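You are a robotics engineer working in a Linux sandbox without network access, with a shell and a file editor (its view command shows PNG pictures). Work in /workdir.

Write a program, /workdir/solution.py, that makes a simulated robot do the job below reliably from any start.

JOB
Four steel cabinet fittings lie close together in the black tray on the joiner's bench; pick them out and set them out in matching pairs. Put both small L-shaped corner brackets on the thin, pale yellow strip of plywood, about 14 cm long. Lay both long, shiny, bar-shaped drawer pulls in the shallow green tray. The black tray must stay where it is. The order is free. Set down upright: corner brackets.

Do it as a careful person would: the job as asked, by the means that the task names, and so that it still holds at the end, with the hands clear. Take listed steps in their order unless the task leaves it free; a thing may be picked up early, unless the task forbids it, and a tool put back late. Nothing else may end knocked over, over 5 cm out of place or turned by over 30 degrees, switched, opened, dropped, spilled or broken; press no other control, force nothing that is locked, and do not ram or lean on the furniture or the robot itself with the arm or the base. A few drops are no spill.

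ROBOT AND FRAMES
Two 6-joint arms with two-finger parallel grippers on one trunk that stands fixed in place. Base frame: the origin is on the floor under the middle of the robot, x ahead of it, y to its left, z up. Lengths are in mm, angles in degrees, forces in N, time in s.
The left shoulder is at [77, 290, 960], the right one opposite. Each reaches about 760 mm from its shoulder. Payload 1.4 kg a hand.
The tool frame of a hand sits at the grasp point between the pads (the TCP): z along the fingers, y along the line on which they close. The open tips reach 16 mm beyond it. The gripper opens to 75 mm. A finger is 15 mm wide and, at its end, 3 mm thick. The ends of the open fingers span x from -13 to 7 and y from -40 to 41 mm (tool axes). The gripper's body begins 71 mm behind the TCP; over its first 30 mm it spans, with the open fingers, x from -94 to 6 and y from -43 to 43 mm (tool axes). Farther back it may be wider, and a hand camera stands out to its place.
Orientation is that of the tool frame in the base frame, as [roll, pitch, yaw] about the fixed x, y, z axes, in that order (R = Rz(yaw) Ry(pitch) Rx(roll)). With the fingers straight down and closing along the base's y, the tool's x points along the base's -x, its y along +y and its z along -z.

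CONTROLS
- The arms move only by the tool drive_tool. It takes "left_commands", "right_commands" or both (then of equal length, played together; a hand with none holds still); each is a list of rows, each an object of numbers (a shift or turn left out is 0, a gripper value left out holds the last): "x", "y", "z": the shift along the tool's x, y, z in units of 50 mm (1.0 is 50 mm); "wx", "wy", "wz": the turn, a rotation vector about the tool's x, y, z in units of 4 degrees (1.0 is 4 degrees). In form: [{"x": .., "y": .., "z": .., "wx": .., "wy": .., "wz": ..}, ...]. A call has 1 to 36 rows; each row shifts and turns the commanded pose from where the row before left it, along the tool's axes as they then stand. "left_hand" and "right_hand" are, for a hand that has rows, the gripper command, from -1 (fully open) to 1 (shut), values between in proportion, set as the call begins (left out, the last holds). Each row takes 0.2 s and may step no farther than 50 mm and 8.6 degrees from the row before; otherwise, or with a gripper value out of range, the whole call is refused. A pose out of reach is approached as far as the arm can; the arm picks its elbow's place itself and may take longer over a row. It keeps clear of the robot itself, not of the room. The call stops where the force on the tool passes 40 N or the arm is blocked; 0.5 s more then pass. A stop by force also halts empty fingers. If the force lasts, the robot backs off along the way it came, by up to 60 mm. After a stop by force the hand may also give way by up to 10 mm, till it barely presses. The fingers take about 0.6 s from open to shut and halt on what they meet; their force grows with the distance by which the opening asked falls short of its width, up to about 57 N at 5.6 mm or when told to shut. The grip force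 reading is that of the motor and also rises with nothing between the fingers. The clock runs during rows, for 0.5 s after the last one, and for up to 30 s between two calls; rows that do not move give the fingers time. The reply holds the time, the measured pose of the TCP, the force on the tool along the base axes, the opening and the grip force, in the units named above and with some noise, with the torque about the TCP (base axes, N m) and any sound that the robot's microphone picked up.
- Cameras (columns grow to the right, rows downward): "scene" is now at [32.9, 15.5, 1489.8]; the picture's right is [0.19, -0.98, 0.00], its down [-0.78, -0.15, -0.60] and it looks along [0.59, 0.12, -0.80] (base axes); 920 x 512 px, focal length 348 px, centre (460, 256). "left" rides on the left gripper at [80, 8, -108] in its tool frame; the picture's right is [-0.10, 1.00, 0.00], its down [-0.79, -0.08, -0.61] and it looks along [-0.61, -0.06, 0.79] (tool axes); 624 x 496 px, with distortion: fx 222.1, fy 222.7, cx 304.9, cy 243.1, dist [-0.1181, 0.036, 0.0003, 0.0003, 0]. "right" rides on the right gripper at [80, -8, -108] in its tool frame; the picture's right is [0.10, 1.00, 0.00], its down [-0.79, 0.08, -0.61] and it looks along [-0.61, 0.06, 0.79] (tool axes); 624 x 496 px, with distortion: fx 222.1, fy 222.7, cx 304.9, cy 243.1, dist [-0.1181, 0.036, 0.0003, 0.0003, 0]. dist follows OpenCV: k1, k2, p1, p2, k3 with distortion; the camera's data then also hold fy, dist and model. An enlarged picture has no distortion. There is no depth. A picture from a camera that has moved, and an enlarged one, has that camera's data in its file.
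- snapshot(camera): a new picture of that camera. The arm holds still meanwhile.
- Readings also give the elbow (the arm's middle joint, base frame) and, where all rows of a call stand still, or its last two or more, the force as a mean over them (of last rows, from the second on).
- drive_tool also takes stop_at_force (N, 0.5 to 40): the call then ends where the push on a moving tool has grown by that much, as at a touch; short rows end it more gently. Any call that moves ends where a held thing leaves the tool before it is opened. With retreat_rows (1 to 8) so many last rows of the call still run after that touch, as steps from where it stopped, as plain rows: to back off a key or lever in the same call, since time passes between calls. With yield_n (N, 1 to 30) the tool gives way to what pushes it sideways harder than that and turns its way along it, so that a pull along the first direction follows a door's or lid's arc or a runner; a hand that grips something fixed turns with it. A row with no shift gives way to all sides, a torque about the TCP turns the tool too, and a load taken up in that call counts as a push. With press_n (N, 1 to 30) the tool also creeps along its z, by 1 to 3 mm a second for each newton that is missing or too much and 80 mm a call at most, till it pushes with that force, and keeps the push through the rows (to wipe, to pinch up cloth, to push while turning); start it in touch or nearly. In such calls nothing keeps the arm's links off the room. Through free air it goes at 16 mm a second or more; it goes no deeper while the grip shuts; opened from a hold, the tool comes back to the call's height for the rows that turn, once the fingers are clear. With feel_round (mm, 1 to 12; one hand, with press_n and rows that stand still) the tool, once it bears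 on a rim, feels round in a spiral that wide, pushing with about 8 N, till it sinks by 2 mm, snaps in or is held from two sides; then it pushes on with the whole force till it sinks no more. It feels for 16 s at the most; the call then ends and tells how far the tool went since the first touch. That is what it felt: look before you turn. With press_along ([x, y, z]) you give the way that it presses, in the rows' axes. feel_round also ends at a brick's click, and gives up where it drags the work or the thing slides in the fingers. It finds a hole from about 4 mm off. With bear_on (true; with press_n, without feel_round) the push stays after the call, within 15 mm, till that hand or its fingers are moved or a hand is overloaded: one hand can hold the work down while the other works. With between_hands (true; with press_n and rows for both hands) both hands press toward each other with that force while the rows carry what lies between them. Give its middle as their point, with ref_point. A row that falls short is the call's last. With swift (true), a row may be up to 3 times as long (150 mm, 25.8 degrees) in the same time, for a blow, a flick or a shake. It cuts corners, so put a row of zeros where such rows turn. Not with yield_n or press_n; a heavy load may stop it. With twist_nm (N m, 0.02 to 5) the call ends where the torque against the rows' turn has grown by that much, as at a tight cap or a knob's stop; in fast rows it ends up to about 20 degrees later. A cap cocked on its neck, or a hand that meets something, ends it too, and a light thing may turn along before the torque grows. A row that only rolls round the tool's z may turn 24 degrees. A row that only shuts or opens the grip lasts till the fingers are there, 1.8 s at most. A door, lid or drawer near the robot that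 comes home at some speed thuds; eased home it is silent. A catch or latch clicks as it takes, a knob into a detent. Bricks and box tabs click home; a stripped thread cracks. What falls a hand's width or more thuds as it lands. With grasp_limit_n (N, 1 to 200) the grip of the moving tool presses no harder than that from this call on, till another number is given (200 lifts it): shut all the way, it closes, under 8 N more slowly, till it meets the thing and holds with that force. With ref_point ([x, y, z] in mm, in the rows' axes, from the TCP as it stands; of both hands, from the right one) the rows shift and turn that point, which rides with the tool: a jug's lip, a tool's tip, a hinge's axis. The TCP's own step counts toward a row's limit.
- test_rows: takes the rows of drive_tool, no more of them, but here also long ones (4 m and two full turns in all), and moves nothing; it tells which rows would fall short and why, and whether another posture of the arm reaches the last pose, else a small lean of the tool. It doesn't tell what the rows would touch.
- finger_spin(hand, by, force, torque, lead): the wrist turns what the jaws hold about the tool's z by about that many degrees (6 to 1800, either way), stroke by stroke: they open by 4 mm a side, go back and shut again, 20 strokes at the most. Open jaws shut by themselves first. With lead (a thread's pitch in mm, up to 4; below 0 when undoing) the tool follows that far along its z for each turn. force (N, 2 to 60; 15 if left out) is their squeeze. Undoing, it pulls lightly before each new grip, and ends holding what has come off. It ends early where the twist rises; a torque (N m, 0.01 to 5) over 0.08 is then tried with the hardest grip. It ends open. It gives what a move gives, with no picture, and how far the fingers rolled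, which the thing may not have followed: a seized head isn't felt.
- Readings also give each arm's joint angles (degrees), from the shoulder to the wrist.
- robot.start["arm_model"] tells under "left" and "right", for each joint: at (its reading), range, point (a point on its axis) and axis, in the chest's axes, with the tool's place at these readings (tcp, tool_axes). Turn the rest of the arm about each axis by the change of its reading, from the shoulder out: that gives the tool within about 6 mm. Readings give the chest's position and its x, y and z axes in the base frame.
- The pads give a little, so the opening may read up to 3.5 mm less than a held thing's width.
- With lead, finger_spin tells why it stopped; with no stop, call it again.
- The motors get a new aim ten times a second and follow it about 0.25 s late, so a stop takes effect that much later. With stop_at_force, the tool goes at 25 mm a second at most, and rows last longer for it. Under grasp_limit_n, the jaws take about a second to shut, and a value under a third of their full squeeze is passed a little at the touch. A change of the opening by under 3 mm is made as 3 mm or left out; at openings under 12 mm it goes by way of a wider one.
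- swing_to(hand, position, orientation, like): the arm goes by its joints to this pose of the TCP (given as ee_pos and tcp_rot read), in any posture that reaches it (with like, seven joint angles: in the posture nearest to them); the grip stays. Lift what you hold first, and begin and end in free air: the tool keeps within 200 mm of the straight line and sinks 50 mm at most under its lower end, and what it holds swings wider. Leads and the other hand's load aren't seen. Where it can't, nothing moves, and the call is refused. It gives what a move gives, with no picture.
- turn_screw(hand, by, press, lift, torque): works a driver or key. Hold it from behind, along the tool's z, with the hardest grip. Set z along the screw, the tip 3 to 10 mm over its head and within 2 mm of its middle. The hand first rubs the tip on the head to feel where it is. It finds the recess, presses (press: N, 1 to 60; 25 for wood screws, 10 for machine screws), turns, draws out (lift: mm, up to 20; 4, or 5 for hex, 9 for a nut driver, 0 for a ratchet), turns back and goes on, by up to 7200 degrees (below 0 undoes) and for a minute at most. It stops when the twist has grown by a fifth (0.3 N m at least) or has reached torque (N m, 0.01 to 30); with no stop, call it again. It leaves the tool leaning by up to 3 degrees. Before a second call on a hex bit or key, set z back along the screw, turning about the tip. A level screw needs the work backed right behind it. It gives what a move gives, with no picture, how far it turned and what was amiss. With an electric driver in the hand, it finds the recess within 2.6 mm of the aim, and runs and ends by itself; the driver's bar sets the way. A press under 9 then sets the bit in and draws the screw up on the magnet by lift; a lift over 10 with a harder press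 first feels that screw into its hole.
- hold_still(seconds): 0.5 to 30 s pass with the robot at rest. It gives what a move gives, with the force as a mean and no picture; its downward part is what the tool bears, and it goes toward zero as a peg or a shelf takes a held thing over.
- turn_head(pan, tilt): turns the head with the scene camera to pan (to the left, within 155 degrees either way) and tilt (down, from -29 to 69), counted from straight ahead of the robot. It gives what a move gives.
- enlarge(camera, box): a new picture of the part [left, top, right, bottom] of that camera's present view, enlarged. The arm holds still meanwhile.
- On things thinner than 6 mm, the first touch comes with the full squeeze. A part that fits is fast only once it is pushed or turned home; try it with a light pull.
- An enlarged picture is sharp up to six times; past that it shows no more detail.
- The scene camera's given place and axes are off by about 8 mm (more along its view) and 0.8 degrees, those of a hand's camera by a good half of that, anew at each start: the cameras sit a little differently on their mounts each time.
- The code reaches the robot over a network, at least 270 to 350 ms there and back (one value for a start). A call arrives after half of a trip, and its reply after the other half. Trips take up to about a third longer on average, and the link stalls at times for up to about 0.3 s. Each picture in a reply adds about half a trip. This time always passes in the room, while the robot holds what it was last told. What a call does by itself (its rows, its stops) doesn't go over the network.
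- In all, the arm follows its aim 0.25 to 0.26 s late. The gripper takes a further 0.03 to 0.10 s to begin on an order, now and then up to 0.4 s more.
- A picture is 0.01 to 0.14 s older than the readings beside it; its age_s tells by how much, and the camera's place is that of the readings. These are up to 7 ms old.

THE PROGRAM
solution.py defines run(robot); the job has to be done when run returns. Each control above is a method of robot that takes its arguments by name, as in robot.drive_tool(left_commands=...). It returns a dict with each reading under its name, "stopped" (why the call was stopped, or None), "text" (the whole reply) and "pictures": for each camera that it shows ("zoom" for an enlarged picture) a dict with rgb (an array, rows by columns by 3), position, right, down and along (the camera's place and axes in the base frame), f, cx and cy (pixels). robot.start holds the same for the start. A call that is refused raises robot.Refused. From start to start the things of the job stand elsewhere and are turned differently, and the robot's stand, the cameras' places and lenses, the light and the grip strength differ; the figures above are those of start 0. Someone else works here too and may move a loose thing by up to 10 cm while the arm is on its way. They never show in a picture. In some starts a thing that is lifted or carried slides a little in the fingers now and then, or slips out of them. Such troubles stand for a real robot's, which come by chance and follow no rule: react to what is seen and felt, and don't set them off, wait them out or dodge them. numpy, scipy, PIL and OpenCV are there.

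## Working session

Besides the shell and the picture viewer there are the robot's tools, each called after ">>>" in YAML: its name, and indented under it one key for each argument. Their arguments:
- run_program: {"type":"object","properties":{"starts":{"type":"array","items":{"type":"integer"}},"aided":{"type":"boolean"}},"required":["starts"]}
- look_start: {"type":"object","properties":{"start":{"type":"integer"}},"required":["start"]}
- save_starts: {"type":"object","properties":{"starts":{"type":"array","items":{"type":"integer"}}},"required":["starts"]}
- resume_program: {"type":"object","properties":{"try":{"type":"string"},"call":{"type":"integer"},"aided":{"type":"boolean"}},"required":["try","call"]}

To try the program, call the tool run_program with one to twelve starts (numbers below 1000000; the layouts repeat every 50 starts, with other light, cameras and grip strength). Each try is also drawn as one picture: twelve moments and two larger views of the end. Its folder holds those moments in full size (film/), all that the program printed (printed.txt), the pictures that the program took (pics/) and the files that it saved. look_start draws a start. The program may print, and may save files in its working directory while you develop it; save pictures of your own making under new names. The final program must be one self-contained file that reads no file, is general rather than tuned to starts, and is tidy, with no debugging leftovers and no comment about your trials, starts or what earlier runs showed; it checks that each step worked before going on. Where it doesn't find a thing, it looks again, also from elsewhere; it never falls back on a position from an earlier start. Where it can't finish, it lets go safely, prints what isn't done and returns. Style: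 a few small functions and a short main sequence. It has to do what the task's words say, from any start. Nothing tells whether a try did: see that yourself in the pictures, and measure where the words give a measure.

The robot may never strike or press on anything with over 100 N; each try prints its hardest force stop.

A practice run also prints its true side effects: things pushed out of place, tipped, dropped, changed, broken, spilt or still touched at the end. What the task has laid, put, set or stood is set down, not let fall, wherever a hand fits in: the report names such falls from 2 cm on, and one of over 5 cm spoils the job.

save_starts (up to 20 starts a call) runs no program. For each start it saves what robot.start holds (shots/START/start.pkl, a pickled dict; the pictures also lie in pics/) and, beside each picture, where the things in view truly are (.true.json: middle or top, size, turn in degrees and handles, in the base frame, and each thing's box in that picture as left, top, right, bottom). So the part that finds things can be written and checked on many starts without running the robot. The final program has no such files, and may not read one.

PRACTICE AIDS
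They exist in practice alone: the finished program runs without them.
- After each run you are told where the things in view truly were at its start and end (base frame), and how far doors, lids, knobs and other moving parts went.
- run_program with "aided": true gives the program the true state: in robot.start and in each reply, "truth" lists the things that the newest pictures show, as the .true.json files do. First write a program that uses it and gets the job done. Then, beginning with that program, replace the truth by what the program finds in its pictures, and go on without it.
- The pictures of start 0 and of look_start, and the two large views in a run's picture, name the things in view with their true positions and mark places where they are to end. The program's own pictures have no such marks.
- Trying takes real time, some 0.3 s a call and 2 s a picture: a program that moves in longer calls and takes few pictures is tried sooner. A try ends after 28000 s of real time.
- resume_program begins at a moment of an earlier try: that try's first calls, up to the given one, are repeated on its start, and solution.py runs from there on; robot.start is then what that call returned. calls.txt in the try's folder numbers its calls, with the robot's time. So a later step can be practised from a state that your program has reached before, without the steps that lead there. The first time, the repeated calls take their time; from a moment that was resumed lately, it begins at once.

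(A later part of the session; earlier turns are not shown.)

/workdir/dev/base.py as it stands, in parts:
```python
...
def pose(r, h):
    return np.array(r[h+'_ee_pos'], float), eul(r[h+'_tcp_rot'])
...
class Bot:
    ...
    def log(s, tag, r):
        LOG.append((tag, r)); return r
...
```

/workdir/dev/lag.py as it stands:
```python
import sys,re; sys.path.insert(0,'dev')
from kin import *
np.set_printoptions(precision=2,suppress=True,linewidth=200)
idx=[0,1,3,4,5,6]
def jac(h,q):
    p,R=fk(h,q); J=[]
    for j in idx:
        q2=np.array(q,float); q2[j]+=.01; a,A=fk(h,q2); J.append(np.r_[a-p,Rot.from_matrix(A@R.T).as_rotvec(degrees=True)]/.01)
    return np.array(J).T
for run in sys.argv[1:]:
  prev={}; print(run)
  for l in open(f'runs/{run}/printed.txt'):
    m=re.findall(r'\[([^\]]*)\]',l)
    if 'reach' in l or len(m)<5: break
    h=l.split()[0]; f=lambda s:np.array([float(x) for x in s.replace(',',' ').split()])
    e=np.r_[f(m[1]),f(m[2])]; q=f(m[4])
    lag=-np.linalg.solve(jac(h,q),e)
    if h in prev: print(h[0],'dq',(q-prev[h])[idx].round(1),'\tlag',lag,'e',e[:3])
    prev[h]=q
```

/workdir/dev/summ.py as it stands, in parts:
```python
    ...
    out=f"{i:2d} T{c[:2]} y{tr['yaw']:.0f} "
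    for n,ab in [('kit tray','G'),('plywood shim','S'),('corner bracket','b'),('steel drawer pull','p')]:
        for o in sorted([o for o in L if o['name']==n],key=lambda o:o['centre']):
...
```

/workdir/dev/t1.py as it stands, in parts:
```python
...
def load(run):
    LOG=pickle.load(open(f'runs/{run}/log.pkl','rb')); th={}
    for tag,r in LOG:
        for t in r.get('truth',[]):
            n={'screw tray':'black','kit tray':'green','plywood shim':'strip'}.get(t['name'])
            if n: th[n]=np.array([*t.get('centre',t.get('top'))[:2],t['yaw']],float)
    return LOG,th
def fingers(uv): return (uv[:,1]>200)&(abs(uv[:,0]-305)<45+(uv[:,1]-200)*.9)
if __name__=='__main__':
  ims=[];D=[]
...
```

View /workdir/dev/m.png

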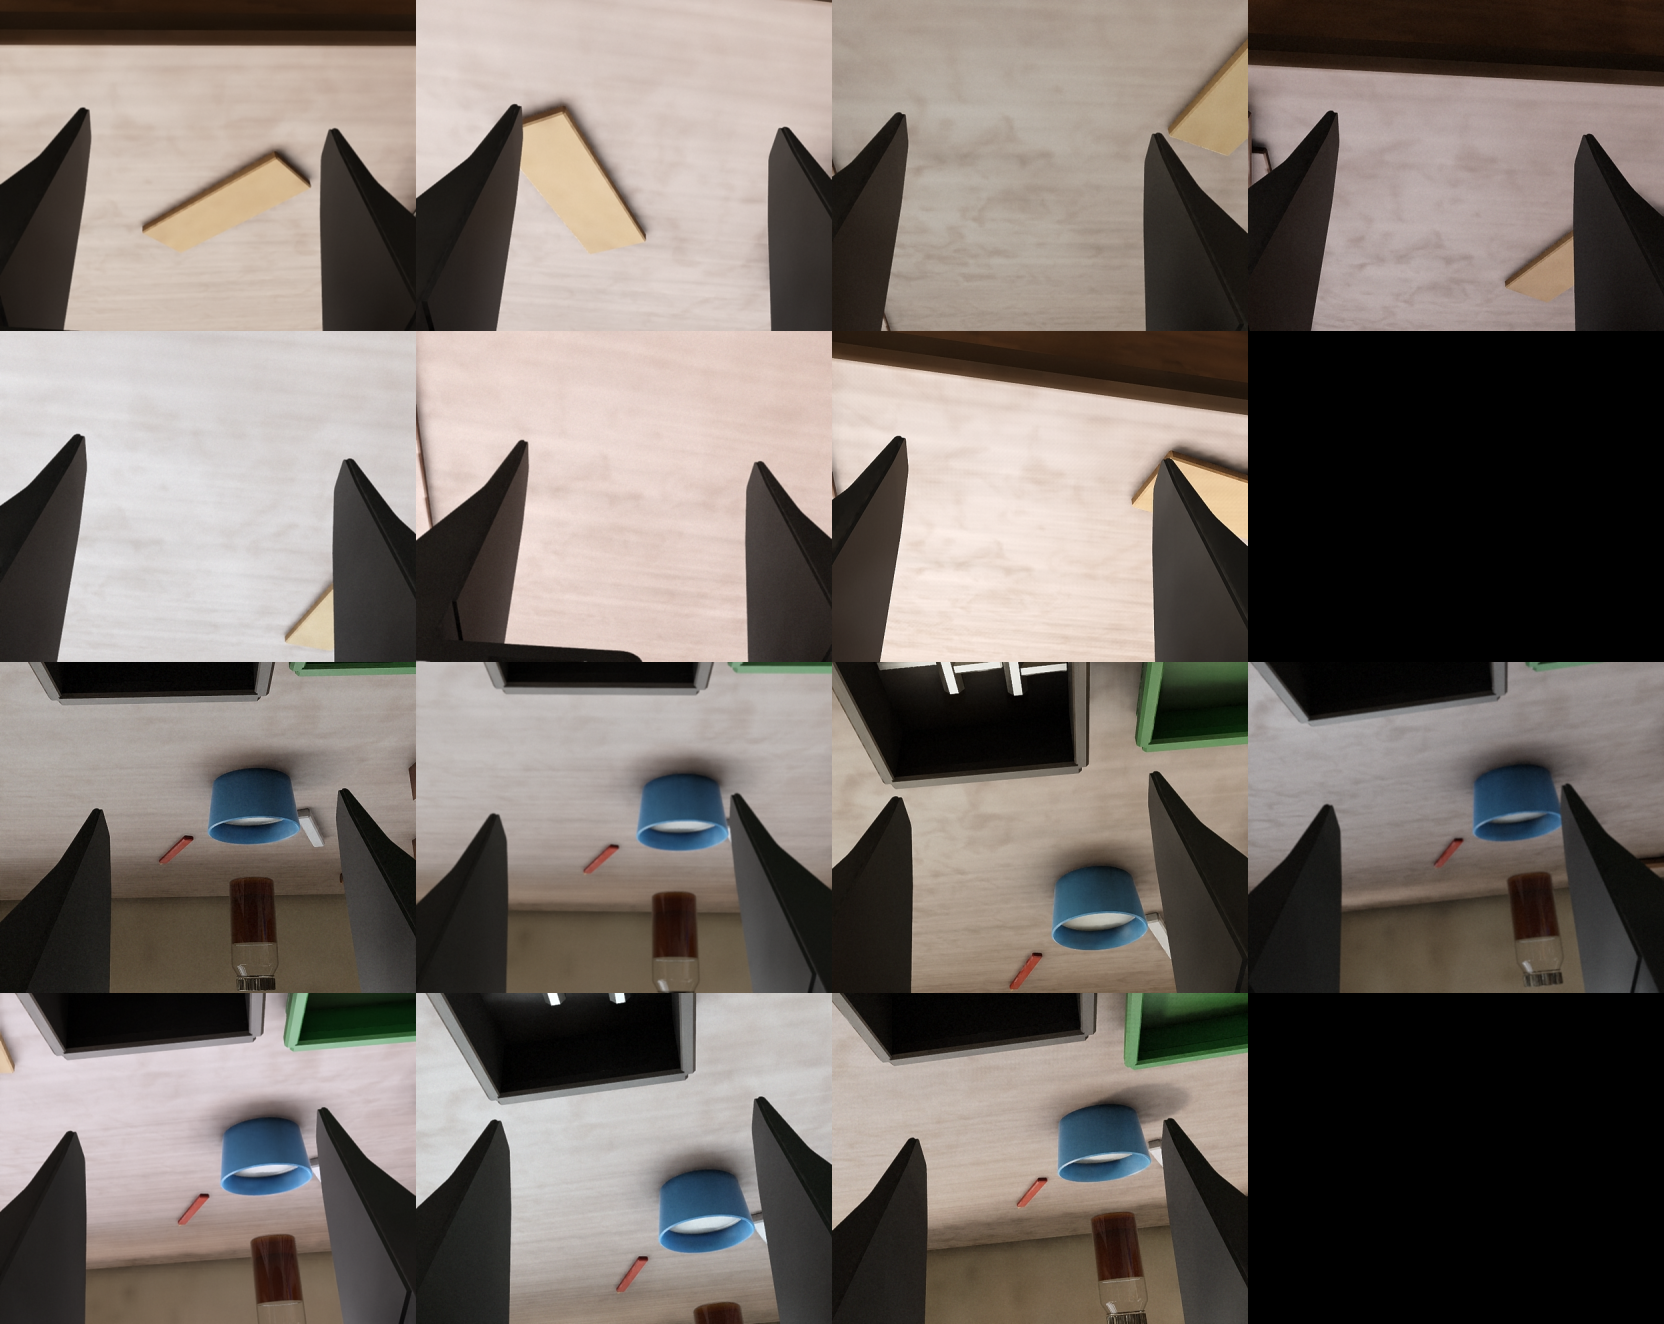

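```bash
cd /workdir && python3 dev/lag.py 007_start0 007_start17 007_start4 | cut -c1-150 | head -50; cat > dev/fing.py <<'E'
import sys,pickle; sys.path.insert(0,'dev')
import numpy as np,cv2
from scipy.spatial.transform import Rotation as Rot
np.set_printoptions(precision=1,suppress=True,linewidth=200)
out=[]
for s in [0,1,4,17,26,39,47]:
    G=pickle.load(open(f'runs/007_start{s}/log.pkl','rb'))
    for t,r in G:
        if t=='go': last=r
        if t in('zoom right','zoom left'):
            h=t[5:]; P=r['pictures']['zoom']
            p=np.array(last[h+'_ee_pos']); R=Rot.from_euler('xyz',last[h+'_tcp_rot'],degrees=True).as_matrix()
            c=R.T@(P['position']-p); C=R.T@np.c_[P['right'],P['down'],P['along']]
            g=cv2.GaussianBlur(P['rgb'].astype(np.float32).max(2),(0,0),1)
            tips=[]
            for u0 in (125,505):
                w=g[120:260,u0-45:u0+45]; lo=np.percentile(w,5); hi=np.percentile(w,70)
                m=(w<(lo+hi)/2).astype(np.uint8); n,lab=cv2.connectedComponents(m)
                k=np.bincount(lab[-1][lab[-1]>0]).argmax(); v,u=np.nonzero(lab==k); top=v.min()
                tips.append((u[v<top+4].mean()+u0-45,top+120-.5))
            d=np.array([C@[(u-P['cx'])/P['f'],(v-P['cy'])/P['f'],1] for u,v in tips])
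            q=c+d*((16-c[2])/d[:,2:])
            print(s,h,c,last[h+'_grip_width'],np.array(tips).ravel(),q[0],q[1],'mid',q.mean(0),'sep %.1f'%(q[1,1]-q[0,1]), 'dx %.1f'%(q[1,0]-q[0,0]))
            out.append((s,h,P,c,C,d,q))
print(np.mean([o[-1] for o in out],0))
pickle.dump(out,open('dev/fing.pkl','wb'))
E
python3 dev/fing.py
```

```text
007_start0
r dq [ 33.4   3.4  10.3 -23.8   1.6  32.2] 	lag [ 0.07  0.05  0.88 -0.62  0.45  0.6 ] e [1.5 0.9 4.1]
r dq [ 18.2  35.9 -45.6  -9.1 -16.8 -71. ] 	lag [ 0.07  1.14 -1.07  0.41 -0.52 -0.1 ] e [-0.4 -2.8  4.8]
r dq [ 0.1  0.9  5.7 -6.8  0.   0. ] 	lag [ 0.04  0.87  0.11 -0.36 -0.5  -0.13] e [ 1.1 -1.5  8.2]
r dq [ -1.7   6.2 -14.6   1.4   2.6  -4.5] 	lag [-0.24  0.62 -0.4  -0.03  0.19 -0.19] e [-2.6  2.1  3.6]
r dq [ 0.   0.2  6.3 -7.1  0.   0. ] 	lag [-0.24  0.94  0.38 -0.46  0.14 -0.16] e [-0.8  3.1 11.1]
007_start17
r dq [ 33.6   3.1  10.7 -23.8   1.9  33. ] 	lag [-0.06  0.63  0.18 -0.34  0.25  0.31] e [-0.5  0.7  4. ]
r dq [ 22.6  48.2 -67.5  -0.6 -15.2 -67. ] 	lag [ 0.21 -0.23  1.35 -0.51 -0.15 -0.14] e [ 3.2 -0.8  5. ]
r dq [ 0.1  0.  10.1 -8.5  0.1  0. ] 	lag [ 0.08 -1.21  1.14 -0.86 -0.27 -0.22] e [ 0.3 -1.7 -6.6]
r dq [ -1.8  11.7 -29.3   8.9   3.1  -5. ] 	lag [-0.17  3.71 -6.63  3.59  0.51 -0.22] e [-2.   2.8  5. ]
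r dq [  0.   -2.9  15.9 -11.1   0.    0. ] 	lag [-0.22 -1.69  2.14 -1.72  0.39 -0.18] e [-3.5  2.  -7.9]
007_start4
r dq [ 33.6   3.4  10.2 -23.6   1.7  32.8] 	lag [ 0.12  0.2   0.64 -0.67  0.26  0.49] e [ 0.4 -0.2  3.8]
r dq [ 26.5  35.4 -46.8   1.6 -22.5 -58.8] 	lag [ 0.18  0.97 -1.17  0.68 -0.45 -0.31] e [ 0.9 -2.8  2.5]
r dq [ 0.   0.5  6.1 -7.   0.  -0.1] 	lag [ 0.16  0.8   0.1  -0.09 -0.46 -0.21] e [ 2.6 -1.3  7.1]
r dq [ -2.3   8.3 -22.4   9.    3.1  -4.7] 	lag [-0.22  0.5   0.94 -0.19  0.14 -0.2 ] e [0.3 3.6 9.8]
r dq [ 0.  -1.   9.9 -8.3  0.1  0. ] 	lag [-0.24  0.69  0.5  -0.57  0.   -0.16] e [-1.2  2.1  8.5]
r dq [  0.  -11.   12.1   4.8  -4.3   1.6] 	lag [ 0.   -0.71  0.34  0.65 -0.1   0.26] e [ 3.2  2.  -3.6]
r dq [ -5.5 -22.9  35.8 -21.4  20.8  47.9] 	lag [ 0.01 -0.88  0.54 -0.53  0.66  0.58] e [-0.8  1.1 -3.8]
r dq [  0.    2.2   7.2 -10.7   0.    0. ] 	lag [-0.04  0.46  0.46 -0.54  0.52  0.48] e [0.2 1.8 5. ]
r dq [-18.4   6.6 -29.1  50.6   0.6  14.6] 	lag [ 0.08  0.71 -0.8   0.4   0.02  0.48] e [-1.4 -1.2  0.9]
r dq [-30.3 -22.2  22.4   0.    0.3 -29.7] 	lag [ 0.05 -0.4   0.18  0.32 -0.39 -0.15] e [ 1.8 -1.8 -1.1]
l dq [ 44.3  27.5 -26.5 -21.2   8.4  42.3] 	lag [-0.01  0.42  0.1  -0.43  0.2   0.02] e [-1.5  0.   3.4]
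l dq [ 0.   0.5  7.4 -8.2  0.2  0.1] 	lag [-0.03  0.18  0.16  0.03  0.08  0.05] e [ 0.7 -0.8  2.2]
l dq [-0.1  0.7  6.3 -7.4 -0.1  0. ] 	lag [ 0.11  0.8  -0.2   0.14  0.19 -0.06] e [0.7 0.  5.3]
l dq [-16.1  -5.    9.1  -4.1  -5.3 -15.1] 	lag [-0.12 -1.    0.5  -0.36 -0.37 -0.21] e [-0.2  0.  -5.1]
0 right [  79.8   -6.9 -107.8] 75.0 [124.1 161.5 500.9 192.5] [  9.1 -37.4  16. ] [ 9.3 38.7 16. ] mid [ 9.2  0.7 16. ] sep 76.1 dx 0.2
0 left [  79.3    7.7 -107.3] 75.0 [145.7 219.5 516.1 189.5] [  2.6 -34.8  16. ] [ 2.4 41.6 16. ] mid [ 2.5  3.4 16. ] sep 76.4 dx -0.2
1 right [  79.3   -8.4 -108. ] 75.0 [147.9 155.5 546.3 191.5] [  9.9 -34.   16. ] [ 9.6 46.8 16. ] mid [ 9.7  6.4 16. ] sep 80.8 dx -0.3
1 left [  81.3    8.  -106.4] 75.0 [116.6 226.5 480.4 196.5] [  4.7 -40.1  16. ] [ 4.4 35.  16. ] mid [ 4.5 -2.6 16. ] sep 75.1 dx -0.3
4 right [  79.4   -6.6 -107.8] 75.0 [100.3 168.5 488.  198.5] [  6.6 -42.   16. ] [ 7.3 36.7 16. ] mid [ 6.9 -2.6 16. ] sep 78.7 dx 0.7
4 left [  79.3    7.2 -106.7] 75.0 [ 96.2 201.5 485.2 163.5] [  8.2 -44.1  16. ] [ 9.3 34.5 16. ] mid [ 8.7 -4.8 16. ] sep 78.6 dx 1.1
17 right [  78.6   -8.6 -107.7] 74.9 [124.2 165.5 510.5 200.5] [  7.3 -38.9  16. ] [ 6.8 39.6 16. ] mid [ 7.1  0.3 16. ] sep 78.5 dx -0.5
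17 left [  80.4    6.9 -107.3] 74.9 [119.1 212.5 478.4 181.5] [  5.7 -40.4  16. ] [ 5.8 33.5 16. ] mid [ 5.7 -3.4 16. ] sep 73.9 dx 0.1
26 right [  80.7   -7.8 -108. ] 75.1 [116.3 154.5 523.1 190.5] [ 11.3 -39.8  16. ] [11.1 42.3 16. ] mid [11.2  1.2 16. ] sep 82.1 dx -0.3
26 left [  80.1    8.2 -107.7] 75.1 [106.  206.5 484.9 170.5] [  7.2 -41.9  16. ] [ 7.9 35.6 16. ] mid [ 7.6 -3.1 16. ] sep 77.6 dx 0.8
39 right [  78.    -7.4 -106.5] 75.1 [159.2 163.5 514.7 195.5] [  8.4 -30.7  16. ] [ 8.1 40.7 16. ] mid [ 8.2  5.  16. ] sep 71.5 dx -0.3
39 left [  79.8    7.1 -107.7] 75.1 [118.6 189.5 516.7 155.5] [ 10.  -39.2  16. ] [10.  40.8 16. ] mid [10.   0.8 16. ] sep 80.1 dx -0.1
47 right [  80.    -7.2 -108.2] 74.9 [ 99.9 157.5 502.3 184.5] [  9.4 -42.6  16. ] [11.2 38.4 16. ] mid [10.3 -2.1 16. ] sep 80.9 dx 1.8
47 left [  79.6    7.8 -107.6] 74.9 [121.1 216.5 506.2 187.5] [  3.3 -39.8  16. ] [ 2.7 39.9 16. ] mid [ 3.   0.1 16. ] sep 79.7 dx -0.7
[[  7.4 -39.   16. ]
 [  7.6  38.9  16. ]]
```

```bash
cd /workdir && cat > /tmp/a.py <<'E'
import pickle,numpy as np
from scipy.spatial.transform import Rotation as Rot
np.set_printoptions(precision=2,suppress=True,linewidth=200)
def mount(r,P,h):
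    p=np.array(r[h+'_ee_pos']); R=Rot.from_euler('xyz',r[h+'_tcp_rot'],degrees=True).as_matrix()
    return R.T@(P['position']-p), Rot.from_matrix(R.T@np.c_[P['right'],P['down'],P['along']]).as_rotvec(degrees=True)
for s in range(6):
    r=pickle.load(open(f'shots/{s}/start.pkl','rb'))
    print(s,*mount(r,r['pictures']['right'],'right'),*mount(r,r['pictures']['left'],'left'),r['pictures']['left']['f'])
G=pickle.load(open('runs/007_start0/log.pkl','rb'))
import sys; sys.path.insert(0,'dev'); import kin
for t,r in G:
    if t=='go': last=r
    if t in('snap right','snap left'):
        h=t[5:]; print(list(r),{k:v for k,v in r['pictures'][h].items() if k not in('rgb',)} if h=='xx' else '',*mount(last,r['pictures'][h],h))
        p,R=kin.fk(h,last[h+'_joint angles'],G[0][1]['arm_model']); print('   fk-read',p-last[h+'_ee_pos'],Rot.from_matrix(R@Rot.from_euler('xyz',last[h+'_tcp_rot'],degrees=True).as_matrix().T).as_rotvec(degrees=True))
print(r['text']); print(last['text'])
E
python3 /tmp/a.py
```

```text
0 [  79.87   -6.89 -108.23] [-30.52 -27.73  81.14] [  79.03    7.6  -107.59] [-28.41 -31.4   91.85] 222.1
1 [  79.53   -8.27 -107.86] [-30.64 -27.76  81.02] [  80.36    7.81 -107.61] [-28.54 -31.48  91.69] 222.1
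2 [  80.67   -8.39 -108.34] [-30.63 -27.78  81.16] [  79.92    8.45 -107.59] [-28.5  -31.5   91.85] 222.1
3 [  79.28   -8.52 -107.86] [-30.54 -27.85  81.16] [  80.51    7.68 -107.79] [-28.51 -31.42  91.81] 222.1
4 [  79.3    -6.75 -107.75] [-30.53 -27.76  81.09] [  79.14    7.34 -107.76] [-28.42 -31.36  91.82] 222.1
5 [  79.62   -8.8  -108.09] [-30.47 -27.68  81.15] [  80.49    7.76 -107.53] [-28.44 -31.38  91.83] 222.1
['stopped', 'text', 'taken', 'truth', 'pictures']  [  78.94   -7.92 -107.6 ] [-30.54 -27.71  81.11]
   fk-read [ 0.35 -0.01  0.43] [-0.   -0.06 -0.06]
['stopped', 'text', 'taken', 'truth', 'pictures']  [  78.62   -7.67 -107.5 ] [-30.55 -27.68  81.13]
   fk-read [0.04 0.6  0.41] [-0.02 -0.07  0.03]
['stopped', 'text', 'taken', 'truth', 'pictures']  [  79.22   -8.17 -107.85] [-30.55 -27.82  81.11]
   fk-read [-0.04  0.21  0.19] [ 0.07 -0.01  0.01]
['stopped', 'text', 'taken', 'truth', 'pictures']  [  79.38   -7.72 -107.3 ] [-30.59 -27.71  81.15]
   fk-read [-0.07  0.27 -0.28] [0.04 0.04 0.01]
['stopped', 'text', 'taken', 'truth', 'pictures']  [  79.59   -6.8  -107.74] [-30.55 -27.78  81.09]
   fk-read [ 0.03  0.48 -0.37] [-0.02 -0.01  0.02]
['stopped', 'text', 'taken', 'truth', 'pictures']  [  79.78   -6.59 -107.69] [-30.52 -27.79  81.11]
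   fk-read [-0.2   0.46 -0.14] [-0.03 -0.01  0.02]
['stopped', 'text', 'taken', 'truth', 'pictures']  [  79.53    7.71 -107.18] [-28.41 -31.45  91.8 ]
   fk-read [ 0.12 -0.23  0.44] [-0.04 -0.05 -0.06]
['stopped', 'text', 'taken', 'truth', 'pictures']  [  79.17    7.87 -107.47] [-28.37 -31.37  91.81]
   fk-read [-0.13 -0.37  0.65] [-0.02  0.   -0.08]
['stopped', 'text', 'taken', 'truth', 'pictures']  [  79.41    7.73 -107.46] [-28.39 -31.39  91.78]
   fk-read [ 0.03  0.09 -0.05] [-0.02  0.04 -0.03]
taken
time: 40.5
left_ee_pos: [590.2, 171.1, 878.5]
left_tcp_rot: [179.4, 37.4, 180.0]
left_contact_force: [6.3, -2.0, 0.2]
left_wrist_torque: [0.01, 0.05, 0.05]
left_grip_width: 25.9
left_grasp_force: 0.0
left_joint angles: [15.7, 41.2, 0.0, 76.7, 25.9, 100.0, 12.6]
left_elbow: [247.0, 246.9, 1159.0]
right_ee_pos: [308.4, -375.8, 949.6]
right_tcp_rot: [-179.7, 5.2, 179.9]
right_contact_force: [1.7, -0.1, 0.6]
right_wrist_torque: [-0.08, -0.01, -0.07]
right_grip_width: 30.6
right_grasp_force: 0.1
right_joint angles: [-15.1, 2.2, 0.0, 108.6, 64.1, 89.0, -15.0]
right_elbow: [89.0, -308.0, 1224.1]
left joints allow a turn about the tool's z of: [130.0, -100.0]
chest position: [-0.1, -0.0, 960.1]
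chest axes: [[1.0, 0.0, 0.0], [0.0, 1.0, 0.0], [0.0, 0.0, 1.0]]
head pan, tilt: [-0.1, 54.1]
```

```bash
cd /workdir && cat > /tmp/a.py <<'E'
import pickle,numpy as np,cv2
np.set_printoptions(precision=1,suppress=True,linewidth=200)
O=pickle.load(open('dev/fing.pkl','rb'))
for s,h,P,c,C,d,q in O:
    if h!='right' or s not in (1,26,39): continue
    k=77.9/(q[1,1]-q[0,1]); c2=np.array([7.5,0,16])-(q.mean(0)-c)*k
    g=cv2.GaussianBlur(P['rgb'].astype(np.float32).max(2),(0,0),1); m=g<130
    print(s,c2)
    for side in (0,1):
        tip=(q[side]-c)@C; u0,v0=tip[:2]/tip[2]*P['f']+[P['cx'],P['cy']]
        I=[];Ou=[]
        for dv in (6,15,30,50,70,90,120,160,220):
            v=int(v0+dv); row=m[v]; u=int(u0)
            us=np.nonzero(row)[0]; us=us[us<312] if side==0 else us[us>312]
            ui,uo=(us.max()+.5,us.min()-.5) if side==0 else (us.min()-.5,us.max()+.5)
            ray=lambda u:C@[(u-P['cx'])/P['f'],(v-P['cy'])/P['f'],1]
            a=ray(ui); I.append((c2+a*((-37.5,37.5)[side]-c2[1])/a[1])[[0,2]]); a=ray(uo); Ou.append((c2+a*(7.5-c2[0])/a[0])[1:])
        print(' inner xz',*I); print(' outer yz',*Ou)
E
python3 /tmp/a.py; python3 -c "
import cv2,pickle,numpy as np
O=pickle.load(open('/workdir/dev/fing.pkl','rb'))
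P=[o for o in O if o[0]==26][0][2]['rgb']
a=((P/255.)**.5*255).astype('uint8')
cv2.imwrite('/workdir/dev/m.png',cv2.resize(np.hstack([a[130:400,0:180],a[130:400,444:624]]),None,fx=3,fy=3,interpolation=cv2.INTER_CUBIC)[...,::-1])"
```

```text
1 [  74.6  -14.3 -103.5]
 inner xz [-100.8  211.6] [-134.4  261.8] [-215.4  380.9] [-523.   837.6] [-7234.2 10755.6] [  849.4 -1190.5] [ 382.2 -500. ] [-19.5   1. ] [-25.3  -9.7]
 outer yz [-40.1  13.9] [-40.8  10.4] [-41.9   4.8] [-43.  -2.] [-44.1  -8.3] [-45.9 -14.1] [-49.4 -22.2] [-50.4 -31.2] [-46.7 -42.1]
 inner xz [ 7.2 14. ] [ 5.1 13.9] [ 1.7 13.8] [-2.6 12.9] [-5.3  9.7] [-8.3  7. ] [-427.   480.3] [-255.8  241.5] [-24.1 -13.2]
 outer yz [41.8 14.2] [42.3 10.9] [43.3  5.9] [44.4 -0.4] [45.5 -6.3] [ 44.5 -12. ] [ 41.6 -19.9] [ 38.2 -29.3] [ 34.  -41.1]
26 [  73.4   -8.5 -101.7]
 inner xz [ 5.7 17.6] [ 3.6 17.9] [ 0.3 17.8] [-4.  17.4] [-7.  14.6] [-9.9 11.8] [-13.6   7. ] [-18.1   0.2] [-23.8 -10.1]
 outer yz [-40.3  13.9] [-40.9  10.4] [-41.8   4.9] [-43.1  -1.9] [-44.4  -8.1] [-46.2 -13.8] [-47.4 -21.5] [-44.5 -30. ] [-40.8 -40.8]
 inner xz [ 5.9 16.2] [ 3.8 16.3] [ 0.5 15.9] [-4.3 15.7] [-6.9 12.4] [-9.9  9.7] [-14.2   5.4] [-19.3  -0.9] [-26.2 -10.3]
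 outer yz [40.3 14. ] [40.8 10.8] [41.5  5.8] [42.5 -0.4] [43.6 -6.2] [ 44.6 -11.5] [ 46.4 -18.9] [ 43.  -28.1] [ 38.8 -39.8]
39 [  83.6  -13.6 -117.5]
 inner xz [ 5.6 17.6] [ 3.5 17.3] [ 0.1 16.7] [-4.7 15.9] [-7.9 12.6] [-11.1   9.3] [-15.8   4.5] [-19.2  -5. ] [-25.3 -16.8]
 outer yz [-68.9   8.7] [-67.4   5.3] [-65.7  -0.2] [-62.7  -6.9] [-60.  -13.1] [-57.9 -18.9] [-54.3 -26.8] [-54.3 -36.7] [-50.1 -48.9]
 inner xz [ 5.8 15.9] [ 3.3 16.1] [-0.8 16.2] [-5.1 14.3] [-8.5 11.2] [-11.4   7.5] [-16.2   2.6] [-21.4  -5. ] [-28.6 -16. ]
 outer yz [40.3 13.6] [41.  10.1] [42.1  4.4] [43.3 -2.6] [44.4 -9.1] [ 46.7 -15. ] [ 49.5 -23.2] [ 45.7 -33.7] [ 40.9 -47. ]
```

View /workdir/dev/m.png

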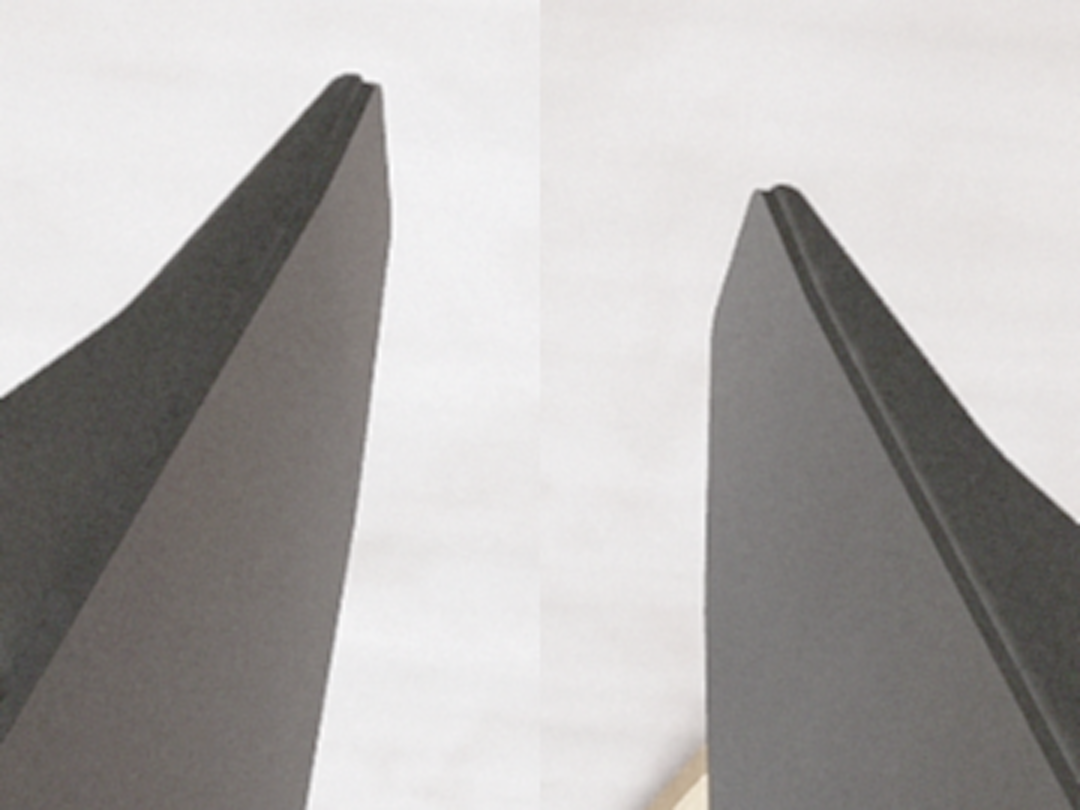

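```bash
mkdir -p /workdir/src && cd /workdir && cat > src/a_vision.py <<'E'
"""Sorts the fittings out of the black tray: brackets onto the strip, pulls into the green tray.

The head camera maps the bench by fitting edge models of the things to enlarged pictures. The
same fit, on a hand camera's picture, tells where that hand truly is. Units: mm and degrees.
"""
from collections import namedtuple
from itertools import product

import cv2
import numpy as np
from scipy.ndimage import map_coordinates
from scipy.spatial.transform import Rotation

BENCH = 800.0
WORK_AREA = (260, -360, 820, 360)  # x and y from, x and y to
DARK, BRIGHT, GREEN, YELLOW = range(4)
X, Y, Z = np.eye(3)

Thing = namedtuple('Thing', 'kind pose')  # pose: x, y, z of its underside, yaw


def tray_walls(height):
    return [((-88, -58, 0), (-80, 58, height)), ((80, -58, 0), (88, 58, height)),
            ((-88, -58, 0), (88, -50, height)), ((-88, 50, 0), (88, 58, height))]


# Each thing as boxes. A fitting's first box runs along x and is where it is pinched.
BOXES = {kind: np.array(boxes, float) for kind, boxes in {
    'black': tray_walls(45),
    'green': tray_walls(30),
    'strip': [((-70, -25, 0), (70, 25, 8))],
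    'bracket': [((-16, -1.5, 0), (16, 1.5, 40)), ((-16, 1.5, 0), (16, 38.5, 3))],
    'pull': [((-60, -2.8, 0), (60, 2.8, 10.3)), ((-50.3, 5.5, 0), (-45.7, 28.5, 9.4)),
             ((45.7, 5.5, 0), (50.3, 28.5, 9.4))],
}.items()}
COLOUR = {'black': DARK, 'green': GREEN, 'strip': YELLOW}
FLOOR = {'black': 4, 'green': 4, 'strip': 8}
# Outline of one open finger as the hand camera sees it: from, to, outward (tool axes).
FINGER_OUTLINE = [((7, 37.5, 16), (-4, 37.5, 16), Z), ((-4, 37.5, 16), (-19, 37.5, -1), Z - X),
                  ((7.5, 40.2, 15), (7.5, 43.8, -8), Y), ((7.5, 37.5, 16), (7.5, 40, 16), Z)]


class Setback(Exception):
    """A step did not work out."""


# ---------------------------------------------------------------- geometry

def turn(rotvec):
    return Rotation.from_rotvec(rotvec, degrees=True).as_matrix()


def frame(position=(0, 0, 0), axes=np.eye(3)):
    return np.block([[axes, np.reshape(position, (3, 1))], [np.zeros(3), 1]])


def to_world(pose, points):
    c, s = np.cos(np.radians(pose[..., 3])), np.sin(np.radians(pose[..., 3]))
    x, y, z = np.moveaxis(points, -1, 0)
    return np.stack([pose[..., 0] + c * x - s * y, pose[..., 1] + s * x + c * y,
                     pose[..., 2] + z], -1)


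def to_local(pose, points):
    return (points - pose[:3]) @ turn(pose[3] * Z)


def hidden(points, eye, thing):
    """Which points the thing hides from the eye."""
    if thing.kind not in BOXES:
        return np.zeros(len(points), bool)
    start = to_local(thing.pose, eye)
    ray = to_local(thing.pose, points)[:, None, None] - start + 1e-9
    hits = (BOXES[thing.kind] + [[.2], [-.2]] - start) / ray
    enter, leave = hits.min(2).max(2), hits.max(2).min(2)
    return ((enter < leave) & (enter < 1) & (leave > 0)).any(1)


# ---------------------------------------------------------------- edge models

def tray_lines(kind, eye):
    """A tray's silhouette, and its rim where the shaded inside shows below it."""
    top = BOXES[kind][0, 1, 2]
    profile = np.array([(-.3, 0), (3.2, top - 8), (3.2, top - 1.3), (1.6, top)])
    for out, half, along in ((X, 85, 48 * Y), (-X, 85, 48 * Y), (Y, 55, 78 * X), (-Y, 55, 78 * X)):
        slope = (half + profile[:, 0] - eye @ out) / np.maximum(eye[2] - profile[:, 1], 1)
        edges = [(*profile[slope.argmax()], COLOUR[kind])]
        if eye @ out < half - 15:
            edges.append((-4.8, top - .3, DARK))
        for offset, z, colour in edges:
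            middle = out * (half + offset) + z * Z
            yield middle - along, middle + along, out, colour


def box_lines(kind, eye):
    """The strip's silhouette, or a fitting's shining top faces and dull flanks."""
    for low, high in BOXES[kind]:
        middle, half = (low + high) / 2, (high - low) / 2
        for (i, j), a, b in product(((0, 1), (0, 2), (1, 2)), (-1, 1), (-1, 1)):
            m, n = a * np.eye(3)[i], b * np.eye(3)[j]
            centre, along = middle + (m + n) * half, (1 - abs(m + n)) * half
            m_seen, n_seen = (eye - centre) @ m > 0, (eye - centre) @ n > 0
            if kind != 'strip' and n[2] > 0:
                yield centre - along, centre + along, m, BRIGHT
            elif kind != 'pull' and m_seen != n_seen:
                yield centre - along, centre + along, n if m_seen else m, COLOUR.get(kind, DARK)


def edge_points(kind, eye, spacing=None):
    """Rows of point, direction, outward direction and the colour that lies inside the edge."""
    if kind == 'fingers':
        lines = [(np.multiply(a, side), np.multiply(b, side), out * side, DARK)
                 for a, b, out in FINGER_OUTLINE for side in ((1, 1, 1), (1, -1, 1))]
    else:
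        lines = (tray_lines if kind in ('black', 'green') else box_lines)(kind, eye)
    spacing = spacing or (6 if kind in COLOUR else 1.5 if kind == 'fingers' else 4)
    rows = []
    for a, b, out, colour in lines:
        length = np.linalg.norm(b - a)
        n = int(np.ceil(length / spacing))
        rows += [[*(a + (b - a) * (i + .5) / n), *((b - a) / length), *out, colour] for i in range(n)]
    return np.array(rows)


# ---------------------------------------------------------------- pictures

class View:
    """A picture with its camera, and a map for each colour by which edges are told."""

    def __init__(self, picture):
        self.camera = frame(picture['position'], Rotation.from_matrix(
            np.c_[picture['right'], picture['down'], picture['along']]).as_matrix())
        self.focal = np.array([picture['f'], picture.get('fy', picture['f'])])
        self.centre = np.array([picture['cx'], picture['cy']])
        self.dist = picture.get('dist', (0, 0))
        smooth = cv2.GaussianBlur(picture['rgb'].astype(np.float32), (0, 0), .7)
        r, g, b = np.log(smooth + 12).transpose(2, 0, 1)
        self.maps = np.array([-g, g, 2 * np.minimum(g - (r + b) / 2, .45), 3 * (g - b)])
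        self.usable = np.pad(np.ones(np.subtract(g.shape, 8), np.uint8), 4)

    def pixels(self, points):
        d = (points - self.camera[:3, 3]) @ self.camera[:3, :3]
        flat = d[..., :2] / np.maximum(d[..., 2:], 1)
        r2 = (flat ** 2).sum(-1, keepdims=True)
        return flat * (1 + self.dist[0] * r2 + self.dist[1] * r2 ** 2) * self.focal + self.centre

    def shows(self, uv):
        return map_coordinates(self.usable, [uv[..., 1], uv[..., 0]], order=0) > 0

    def edges(self, uv, normal, colour, reach):
        """How far along each normal the colour falls off most steeply, and a weight for that."""
        k = int(np.clip(reach * .7, 3, 20))
        way = np.arange(-2 * reach - k, 2 * reach + k + 1) / 2
        at = uv[:, None] + way[:, None] * normal[:, None]
        values = map_coordinates(self.maps, [colour[:, None] + 0 * way, at[..., 1], at[..., 0]],
                                 order=1, mode='nearest')
        fall = cv2.filter2D(values, -1, np.sign(-np.arange(-k, k + 1.))[None] / k)[:, k:-k]
        way = way[k:-k]
        best = np.argmax(fall * (1 - .4 * (way / reach) ** 2), 1)
        inner = np.clip(best, 1, len(way) - 2)
        a, b, c = (fall[np.arange(len(uv)), inner + d] for d in (-1, 0, 1))
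        offset = way[inner] + np.clip((a - c) / np.minimum(a - 2 * b + c, -1e-6), -2, 2) / 4
        return offset, np.minimum(b / .25, 1) * (b > .06) * (best == inner)


Fit = namedtuple('Fit', 'camera things shares score')


def fit(view, things, slack, reaches, camera_slack=(0, 0), pivot=None, start=None, others=()):
    """Draws the things' edges onto the picture's by moving the things and the camera.

    Slacks are the expected errors, as (mm, degrees), for each thing and for the camera, which
    turns about the pivot. The result tells what share of each thing's edges was found.
    """
    pivot = view.camera[:3, 3] if pivot is None else pivot
    slack = np.broadcast_to(slack, (len(things), 2))
    scale = np.r_[np.repeat(camera_slack, 3), (slack[:, [0, 0, 0, 1]] * [1, 1, 0, 1]).ravel()]
    poses = np.array([thing.pose for thing in things], float)
    x = np.r_[np.zeros(6) if start is None else start, np.zeros(poses.size)]
    probes = np.vstack([np.zeros(len(x)), np.eye(len(x))[scale > 0] * 1e-3])

    def state():
        step = x * scale
        world = frame(pivot + step[:3], turn(step[3:6])) @ frame(-pivot)
        moved = [Thing(t.kind, p) for t, p in zip(things, poses + step[6:].reshape(-1, 4))]
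        return np.linalg.inv(world) @ view.camera, moved

    def project(xs, points, owner):
        steps = np.atleast_2d(xs) * scale
        world = to_world((poses + steps[:, 6:].reshape(len(steps), -1, 4))[:, owner], points)
        return view.pixels((world - pivot) @ turn(steps[:, 3:6]).transpose(0, 2, 1)
                           + pivot + steps[:, None, :3])

    models = [edge_points(t.kind, to_local(t.pose, state()[0][:3, 3])) for t in state()[1]]
    for reach in reaches:
        camera, moved = state()
        if reach == reaches[len(reaches) // 2]:
            models = [edge_points(t.kind, to_local(t.pose, camera[:3, 3])) for t in moved]
        rows, owner = np.vstack(models), np.repeat(range(len(models)), [len(m) for m in models])
        world = to_world(np.array([t.pose for t in moved])[owner], rows[:, :3])
        seen = view.shows(project(x, rows[:, :3], owner)[0])
        for i, thing in enumerate([*moved, *others]):
            seen &= ~hidden(world, camera[:3, 3], thing) | ((owner == i) & (thing.kind in COLOUR))
        if seen.sum() < 8:
            return Fit(camera, moved, np.zeros(len(things)), -np.inf)
        rows, owner = rows[seen], owner[seen]
        uv, ahead, outside = (project(x, rows[:, :3] + d, owner)[0]
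                              for d in (0, rows[:, 3:6], rows[:, 6:9]))
        normal = (ahead - uv)[:, ::-1] * [1, -1] / np.linalg.norm(ahead - uv, axis=1)[:, None]
        normal *= np.sign(((outside - uv) * normal).sum(1))[:, None]
        offset, weight = view.edges(uv, normal, rows[:, 9], reach)
        spread = max(.6, reach / 4)
        for _ in range(3):
            miss = ((project(x + probes, rows[:, :3], owner) - uv) * normal).sum(-1) - offset
            slope = (miss[1:] - miss[0]) / 1e-3
            pull = slope * weight / (spread ** 2 + miss[0] ** 2) / 2
            x[scale > 0] -= np.linalg.solve(pull @ slope.T + np.eye(len(slope)),
                                            pull @ miss[0] + x[scale > 0])
    found = weight * np.exp(-(miss[0] / 1.5) ** 2)
    shares = np.bincount(owner, found, len(things)) / np.maximum(np.bincount(owner, None, len(things)), 12)
    return Fit(*state(), shares, found.sum() - x @ x)


def sweep(view, kind, places, grain, count):
    """The likeliest poses of a thing among all turns at these places."""
    eye, size = view.camera[:3, 3], np.ptp(BOXES[kind], axis=(0, 1)).max()
    per_mm = view.focal[0] / np.linalg.norm(places.mean(0) - eye)
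    maps = np.array([cv2.GaussianBlur(m, (0, 0), grain * per_mm / 3) for m in view.maps])
    span = 180 if kind in COLOUR else 360
    poses, scores = [], []
    for yaw in np.linspace(0, span, int(np.radians(span) * size / grain / 2.5), endpoint=False):
        rows = edge_points(kind, to_local(np.r_[places.mean(0), yaw], eye), size / 4)
        poses.append(np.c_[places, np.full(len(places), yaw)])
        sides = []
        for d in (-.7, .7):
            points = rows[:, :3] + d * grain * rows[:, 6:9]
            uv = view.pixels(places[:, None] + points @ turn(yaw * Z).T).round().astype(int)
            uv = uv.clip(0, [maps.shape[2] - 1, maps.shape[1] - 1])
            sides.append(maps[rows[:, 9].astype(int), uv[..., 1], uv[..., 0]])
        scores.append(np.tanh((sides[0] - sides[1]) / .3).mean(1))
    poses, scores = np.vstack(poses), np.hstack(scores)
    for _ in range(count):
        best = poses[scores.argmax()]
        yield Thing(kind, best)
        scores[(np.hypot(*(poses - best)[:, :2].T) < 3 * grain)
               & (np.cos(np.radians(poses[:, 3] - best[3]) * 360 / span) > .85)] = -1
E
cat > dev/tv.py <<'E'
import sys,pickle,time; sys.path[:0]=['src','dev']
from a_vision import *
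np.set_printoptions(precision=2,suppress=True,linewidth=200)
NAMES={'screw tray':'black','kit tray':'green','plywood shim':'strip','corner bracket':'bracket','steel drawer pull':'pull'}
def true_things(tr):
    out=[]
    for t in tr:
        k=NAMES.get(t['name'])
        if not k: continue
        c=np.array(t.get('centre',t.get('top')),float); yaw=t['yaw']
        if k in COLOUR:
            if not any(o.kind==k for o in out): out.append(Thing(k,np.array([c[0],c[1],800,yaw])))
        elif k=='pull': out.append(Thing(k,np.r_[c+turn(yaw*Z)@[0,-11.5,-5.5],yaw]))
        else: out.append(Thing(k,np.r_[c+turn(yaw*Z)@[-18.5,0,-20],yaw-90]))
    return out
def draw(pic,view,things,z=1,cam=None):
    old=view.camera
    if cam is not None: view.camera=cam
    im=cv2.resize(pic['rgb'],None,fx=z,fy=z,interpolation=cv2.INTER_CUBIC); eye=view.camera[:3,3]
    for i,t in enumerate(things):
        rows=edge_points(t.kind,to_local(t.pose,eye)); W=to_world(t.pose,rows[:,:3]); ok=np.ones(len(W),bool)
        for j,o in enumerate(things):
            if not(i==j and t.kind in COLOUR): ok&=~hidden(W,eye,o)
        for u,c in zip(view.pixels(W[ok]),rows[ok,9]):
            if abs(u).max()<2000: cv2.circle(im,tuple(np.round((u+.5)*z-.5).astype(int).tolist()),1,[(0,255,255),(255,0,0),(255,0,255),(0,0,255)][int(c)],-1)
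    view.camera=old
    return im
def save(ims,n,name='dev/m.png'):
    h=max(i.shape[0] for i in ims); w=max(i.shape[1] for i in ims)
    ims=[np.pad(i,((0,h-i.shape[0]),(0,w-i.shape[1]),(0,0))) for i in ims]; ims+=[ims[0]*0]*(-len(ims)%n)
    cv2.imwrite(name,np.vstack([np.hstack(ims[i:i+n]) for i in range(0,len(ims),n)])[...,::-1])
def grid(area,step,z):
    return np.array([(x,y,z) for x in np.arange(area[0],area[2],step) for y in np.arange(area[1],area[3],step)])
if __name__=='__main__':
  ims=[]
  for s in [0,1,4,17,26,39,47]:
    L=pickle.load(open(f'runs/007_start{s}/log.pkl','rb'))
    sn=[r for t,r in L if t=='snap scene'][0]; T=true_things(sn['truth'])
    near,wide=[r['pictures']['zoom'] for t,r in L if t=='zoom scene']
    v=View(wide); th=[]; t0=time.time()
    for k in COLOUR:
        fs=[fit(v,[c],(10,10),(10,6,4,3,2)) for c in sweep(v,k,grid(WORK_AREA,8,BENCH),8,3)]
        f=max(fs,key=lambda f:f.score); th+=f.things; print(s,k,[(f.shares[0].round(2),round(f.score)) for f in fs],f.things[0].pose-[t.pose for t in T if t.kind==k][0])
    f=fit(v,th,(10,5),(3,2,2),camera_slack=(8,.8)); print(f.shares,f.camera[:3,3]-v.camera[:3,3],[t.pose-[u.pose for u in T if u.kind==t.kind][0] for t in f.things],time.time()-t0)
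    th=f.things; v=View(near); v.camera=f.camera@np.linalg.inv(View(wide).camera)@v.camera
    b=th[0].pose
    for k in ('bracket','pull'):
        t0=time.time()
        fs=[fit(v,[c],(3,5),(5,3,2),others=th) for c in sweep(v,k,to_world(b,grid((-80,-50,80,50),2,4)),2,5)]
        print(k,time.time()-t0)
        for f in fs: print('  ',to_local(b,f.things[0].pose[:3]),f.things[0].pose[3].round(1),f.shares,round(f.score))
        th=th+[f.things[0] for f in sorted(fs,key=lambda f:-f.score)[:2]]
    ims.append(draw(near,v,th)[50:480,250:670])
  save(ims,4)
E
python3 dev/tv.py
```

```text
Traceback (most recent call last):
  File "/workdir/dev/tv.py", line 43, in <module>
    f=max(fs,key=lambda f:f.score); th+=f.things; print(s,k,[(f.shares[0].round(2),round(f.score)) for f in fs],f.things[0].pose-[t.pose for t in T if t.kind==k][0])
                                                                                                                                 ~~~~~~~~~~~~~~~~~~~~~~~~~~~~~~~~^^^
IndexError: list index out of range
```

View /workdir/dev/m.png

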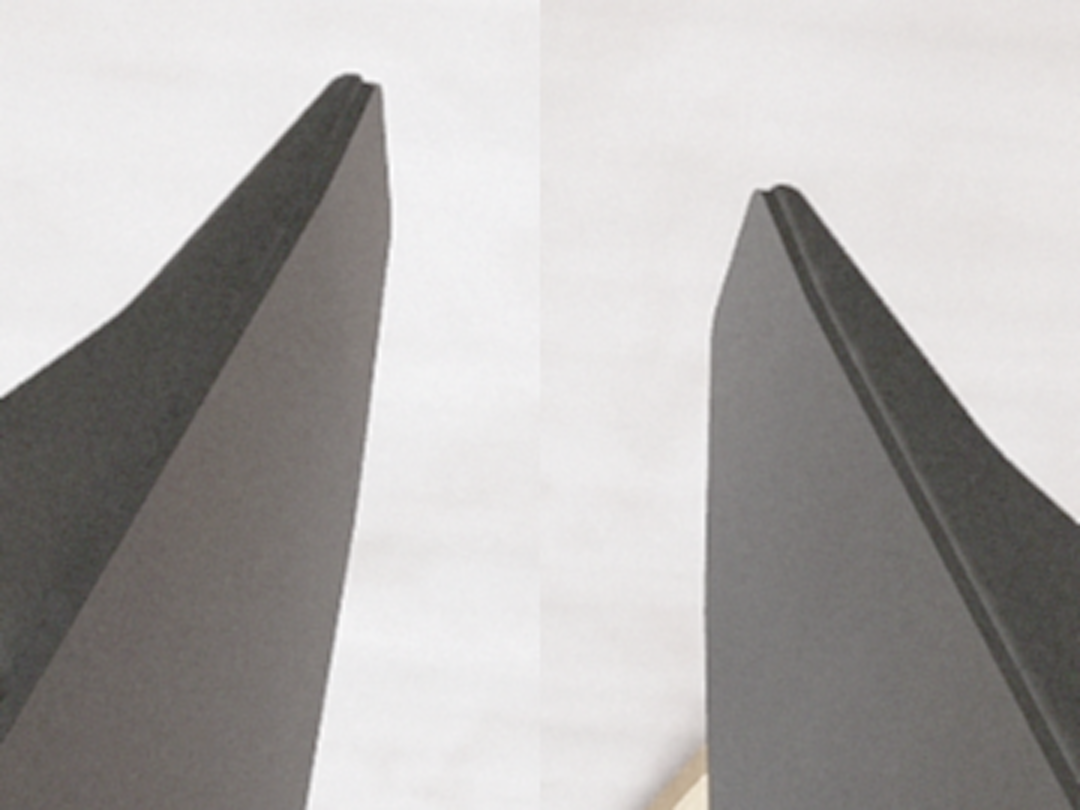

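```bash
cd /workdir && python3 -c "
import pickle
L=pickle.load(open('runs/007_start0/log.pkl','rb'))
for t,r in L[:8]: print(t,[(x['name'],'centre' in x) for x in r.get('truth',[])])
for x in [r for t,r in L if t=='snap scene'][0]['truth']: print(x)
"
```

```text
start [('corner bracket', True), ('plywood shim', True), ('corner bracket', True), ('steel drawer pull', True), ('kit tray', False), ('steel drawer pull', True), ('kit tray', True), ('screw tray', True), ('ash caul', True)]
go [('corner bracket', True), ('plywood shim', True), ('corner bracket', True), ('steel drawer pull', True), ('kit tray', False), ('steel drawer pull', True), ('screw tray', True), ('kit tray', True), ('ash caul', True)]
go [('corner bracket', True), ('plywood shim', True), ('corner bracket', True), ('steel drawer pull', True), ('kit tray', False), ('steel drawer pull', True), ('kit tray', True), ('ash caul', True)]
snap scene [('corner bracket', True), ('plywood shim', True), ('corner bracket', True), ('steel drawer pull', True), ('kit tray', False), ('steel drawer pull', True), ('kit tray', True), ('ash caul', True)]
zoom scene [('corner bracket', True), ('plywood shim', True), ('corner bracket', True), ('steel drawer pull', True), ('kit tray', False), ('steel drawer pull', True), ('kit tray', True), ('ash caul', True)]
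zoom scene [('corner bracket', True), ('plywood shim', True), ('corner bracket', True), ('steel drawer pull', True), ('kit tray', False), ('steel drawer pull', True), ('kit tray', True), ('ash caul', True)]
go [('corner bracket', True), ('plywood shim', True), ('corner bracket', True), ('steel drawer pull', True), ('kit tray', False), ('steel drawer pull', True), ('screw tray', True), ('kit tray', True), ('ash caul', True)]
zoom right [('corner bracket', True), ('plywood shim', True), ('corner bracket', True), ('steel drawer pull', True), ('kit tray', False), ('steel drawer pull', True), ('screw tray', True), ('kit tray', True), ('ash caul', True)]
{'name': 'corner bracket', 'centre': [546.0, 7.0, 824.0], 'size': [40.0, 32.0, 40.0], 'yaw': 0.0, 'tilt': 0, 'foot_top_z': [804.0, 844.0]}
{'name': 'plywood shim', 'centre': [570.0, -186.0, 804.0], 'size': [140.0, 50.0, 8.0], 'yaw': 133.0, 'tilt': 0, 'foot_top_z': [800.0, 808.0]}
{'name': 'corner bracket', 'centre': [606.0, 7.0, 824.0], 'size': [40.0, 32.0, 40.0], 'yaw': 0.0, 'tilt': 0, 'foot_top_z': [804.0, 844.0]}
{'name': 'steel drawer pull', 'centre': [580.0, 40.0, 809.0], 'size': [120.0, 34.0, 11.0], 'yaw': 0.0, 'tilt': 2, 'foot_top_z': [803.0, 815.0]}
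{'name': 'kit tray', 'top': [590.0, 170.0, 804.0], 'size': [154.0, 94.0], 'yaw': 0.0}
{'name': 'steel drawer pull', 'centre': [585.0, 74.0, 809.0], 'size': [120.0, 34.0, 11.0], 'yaw': 0.0, 'tilt': 1, 'foot_top_z': [803.0, 815.0]}
{'name': 'kit tray', 'centre': [590.0, 170.0, 815.0], 'size': [170.0, 110.0, 30.0], 'yaw': 0.0, 'tilt': 0, 'foot_top_z': [800.0, 830.0]}
{'name': 'ash caul', 'centre': [660.0, 300.0, 817.0], 'size': [420.0, 50.0, 35.0], 'yaw': -5.0, 'tilt': 0, 'foot_top_z': [800.0, 835.0]}
```

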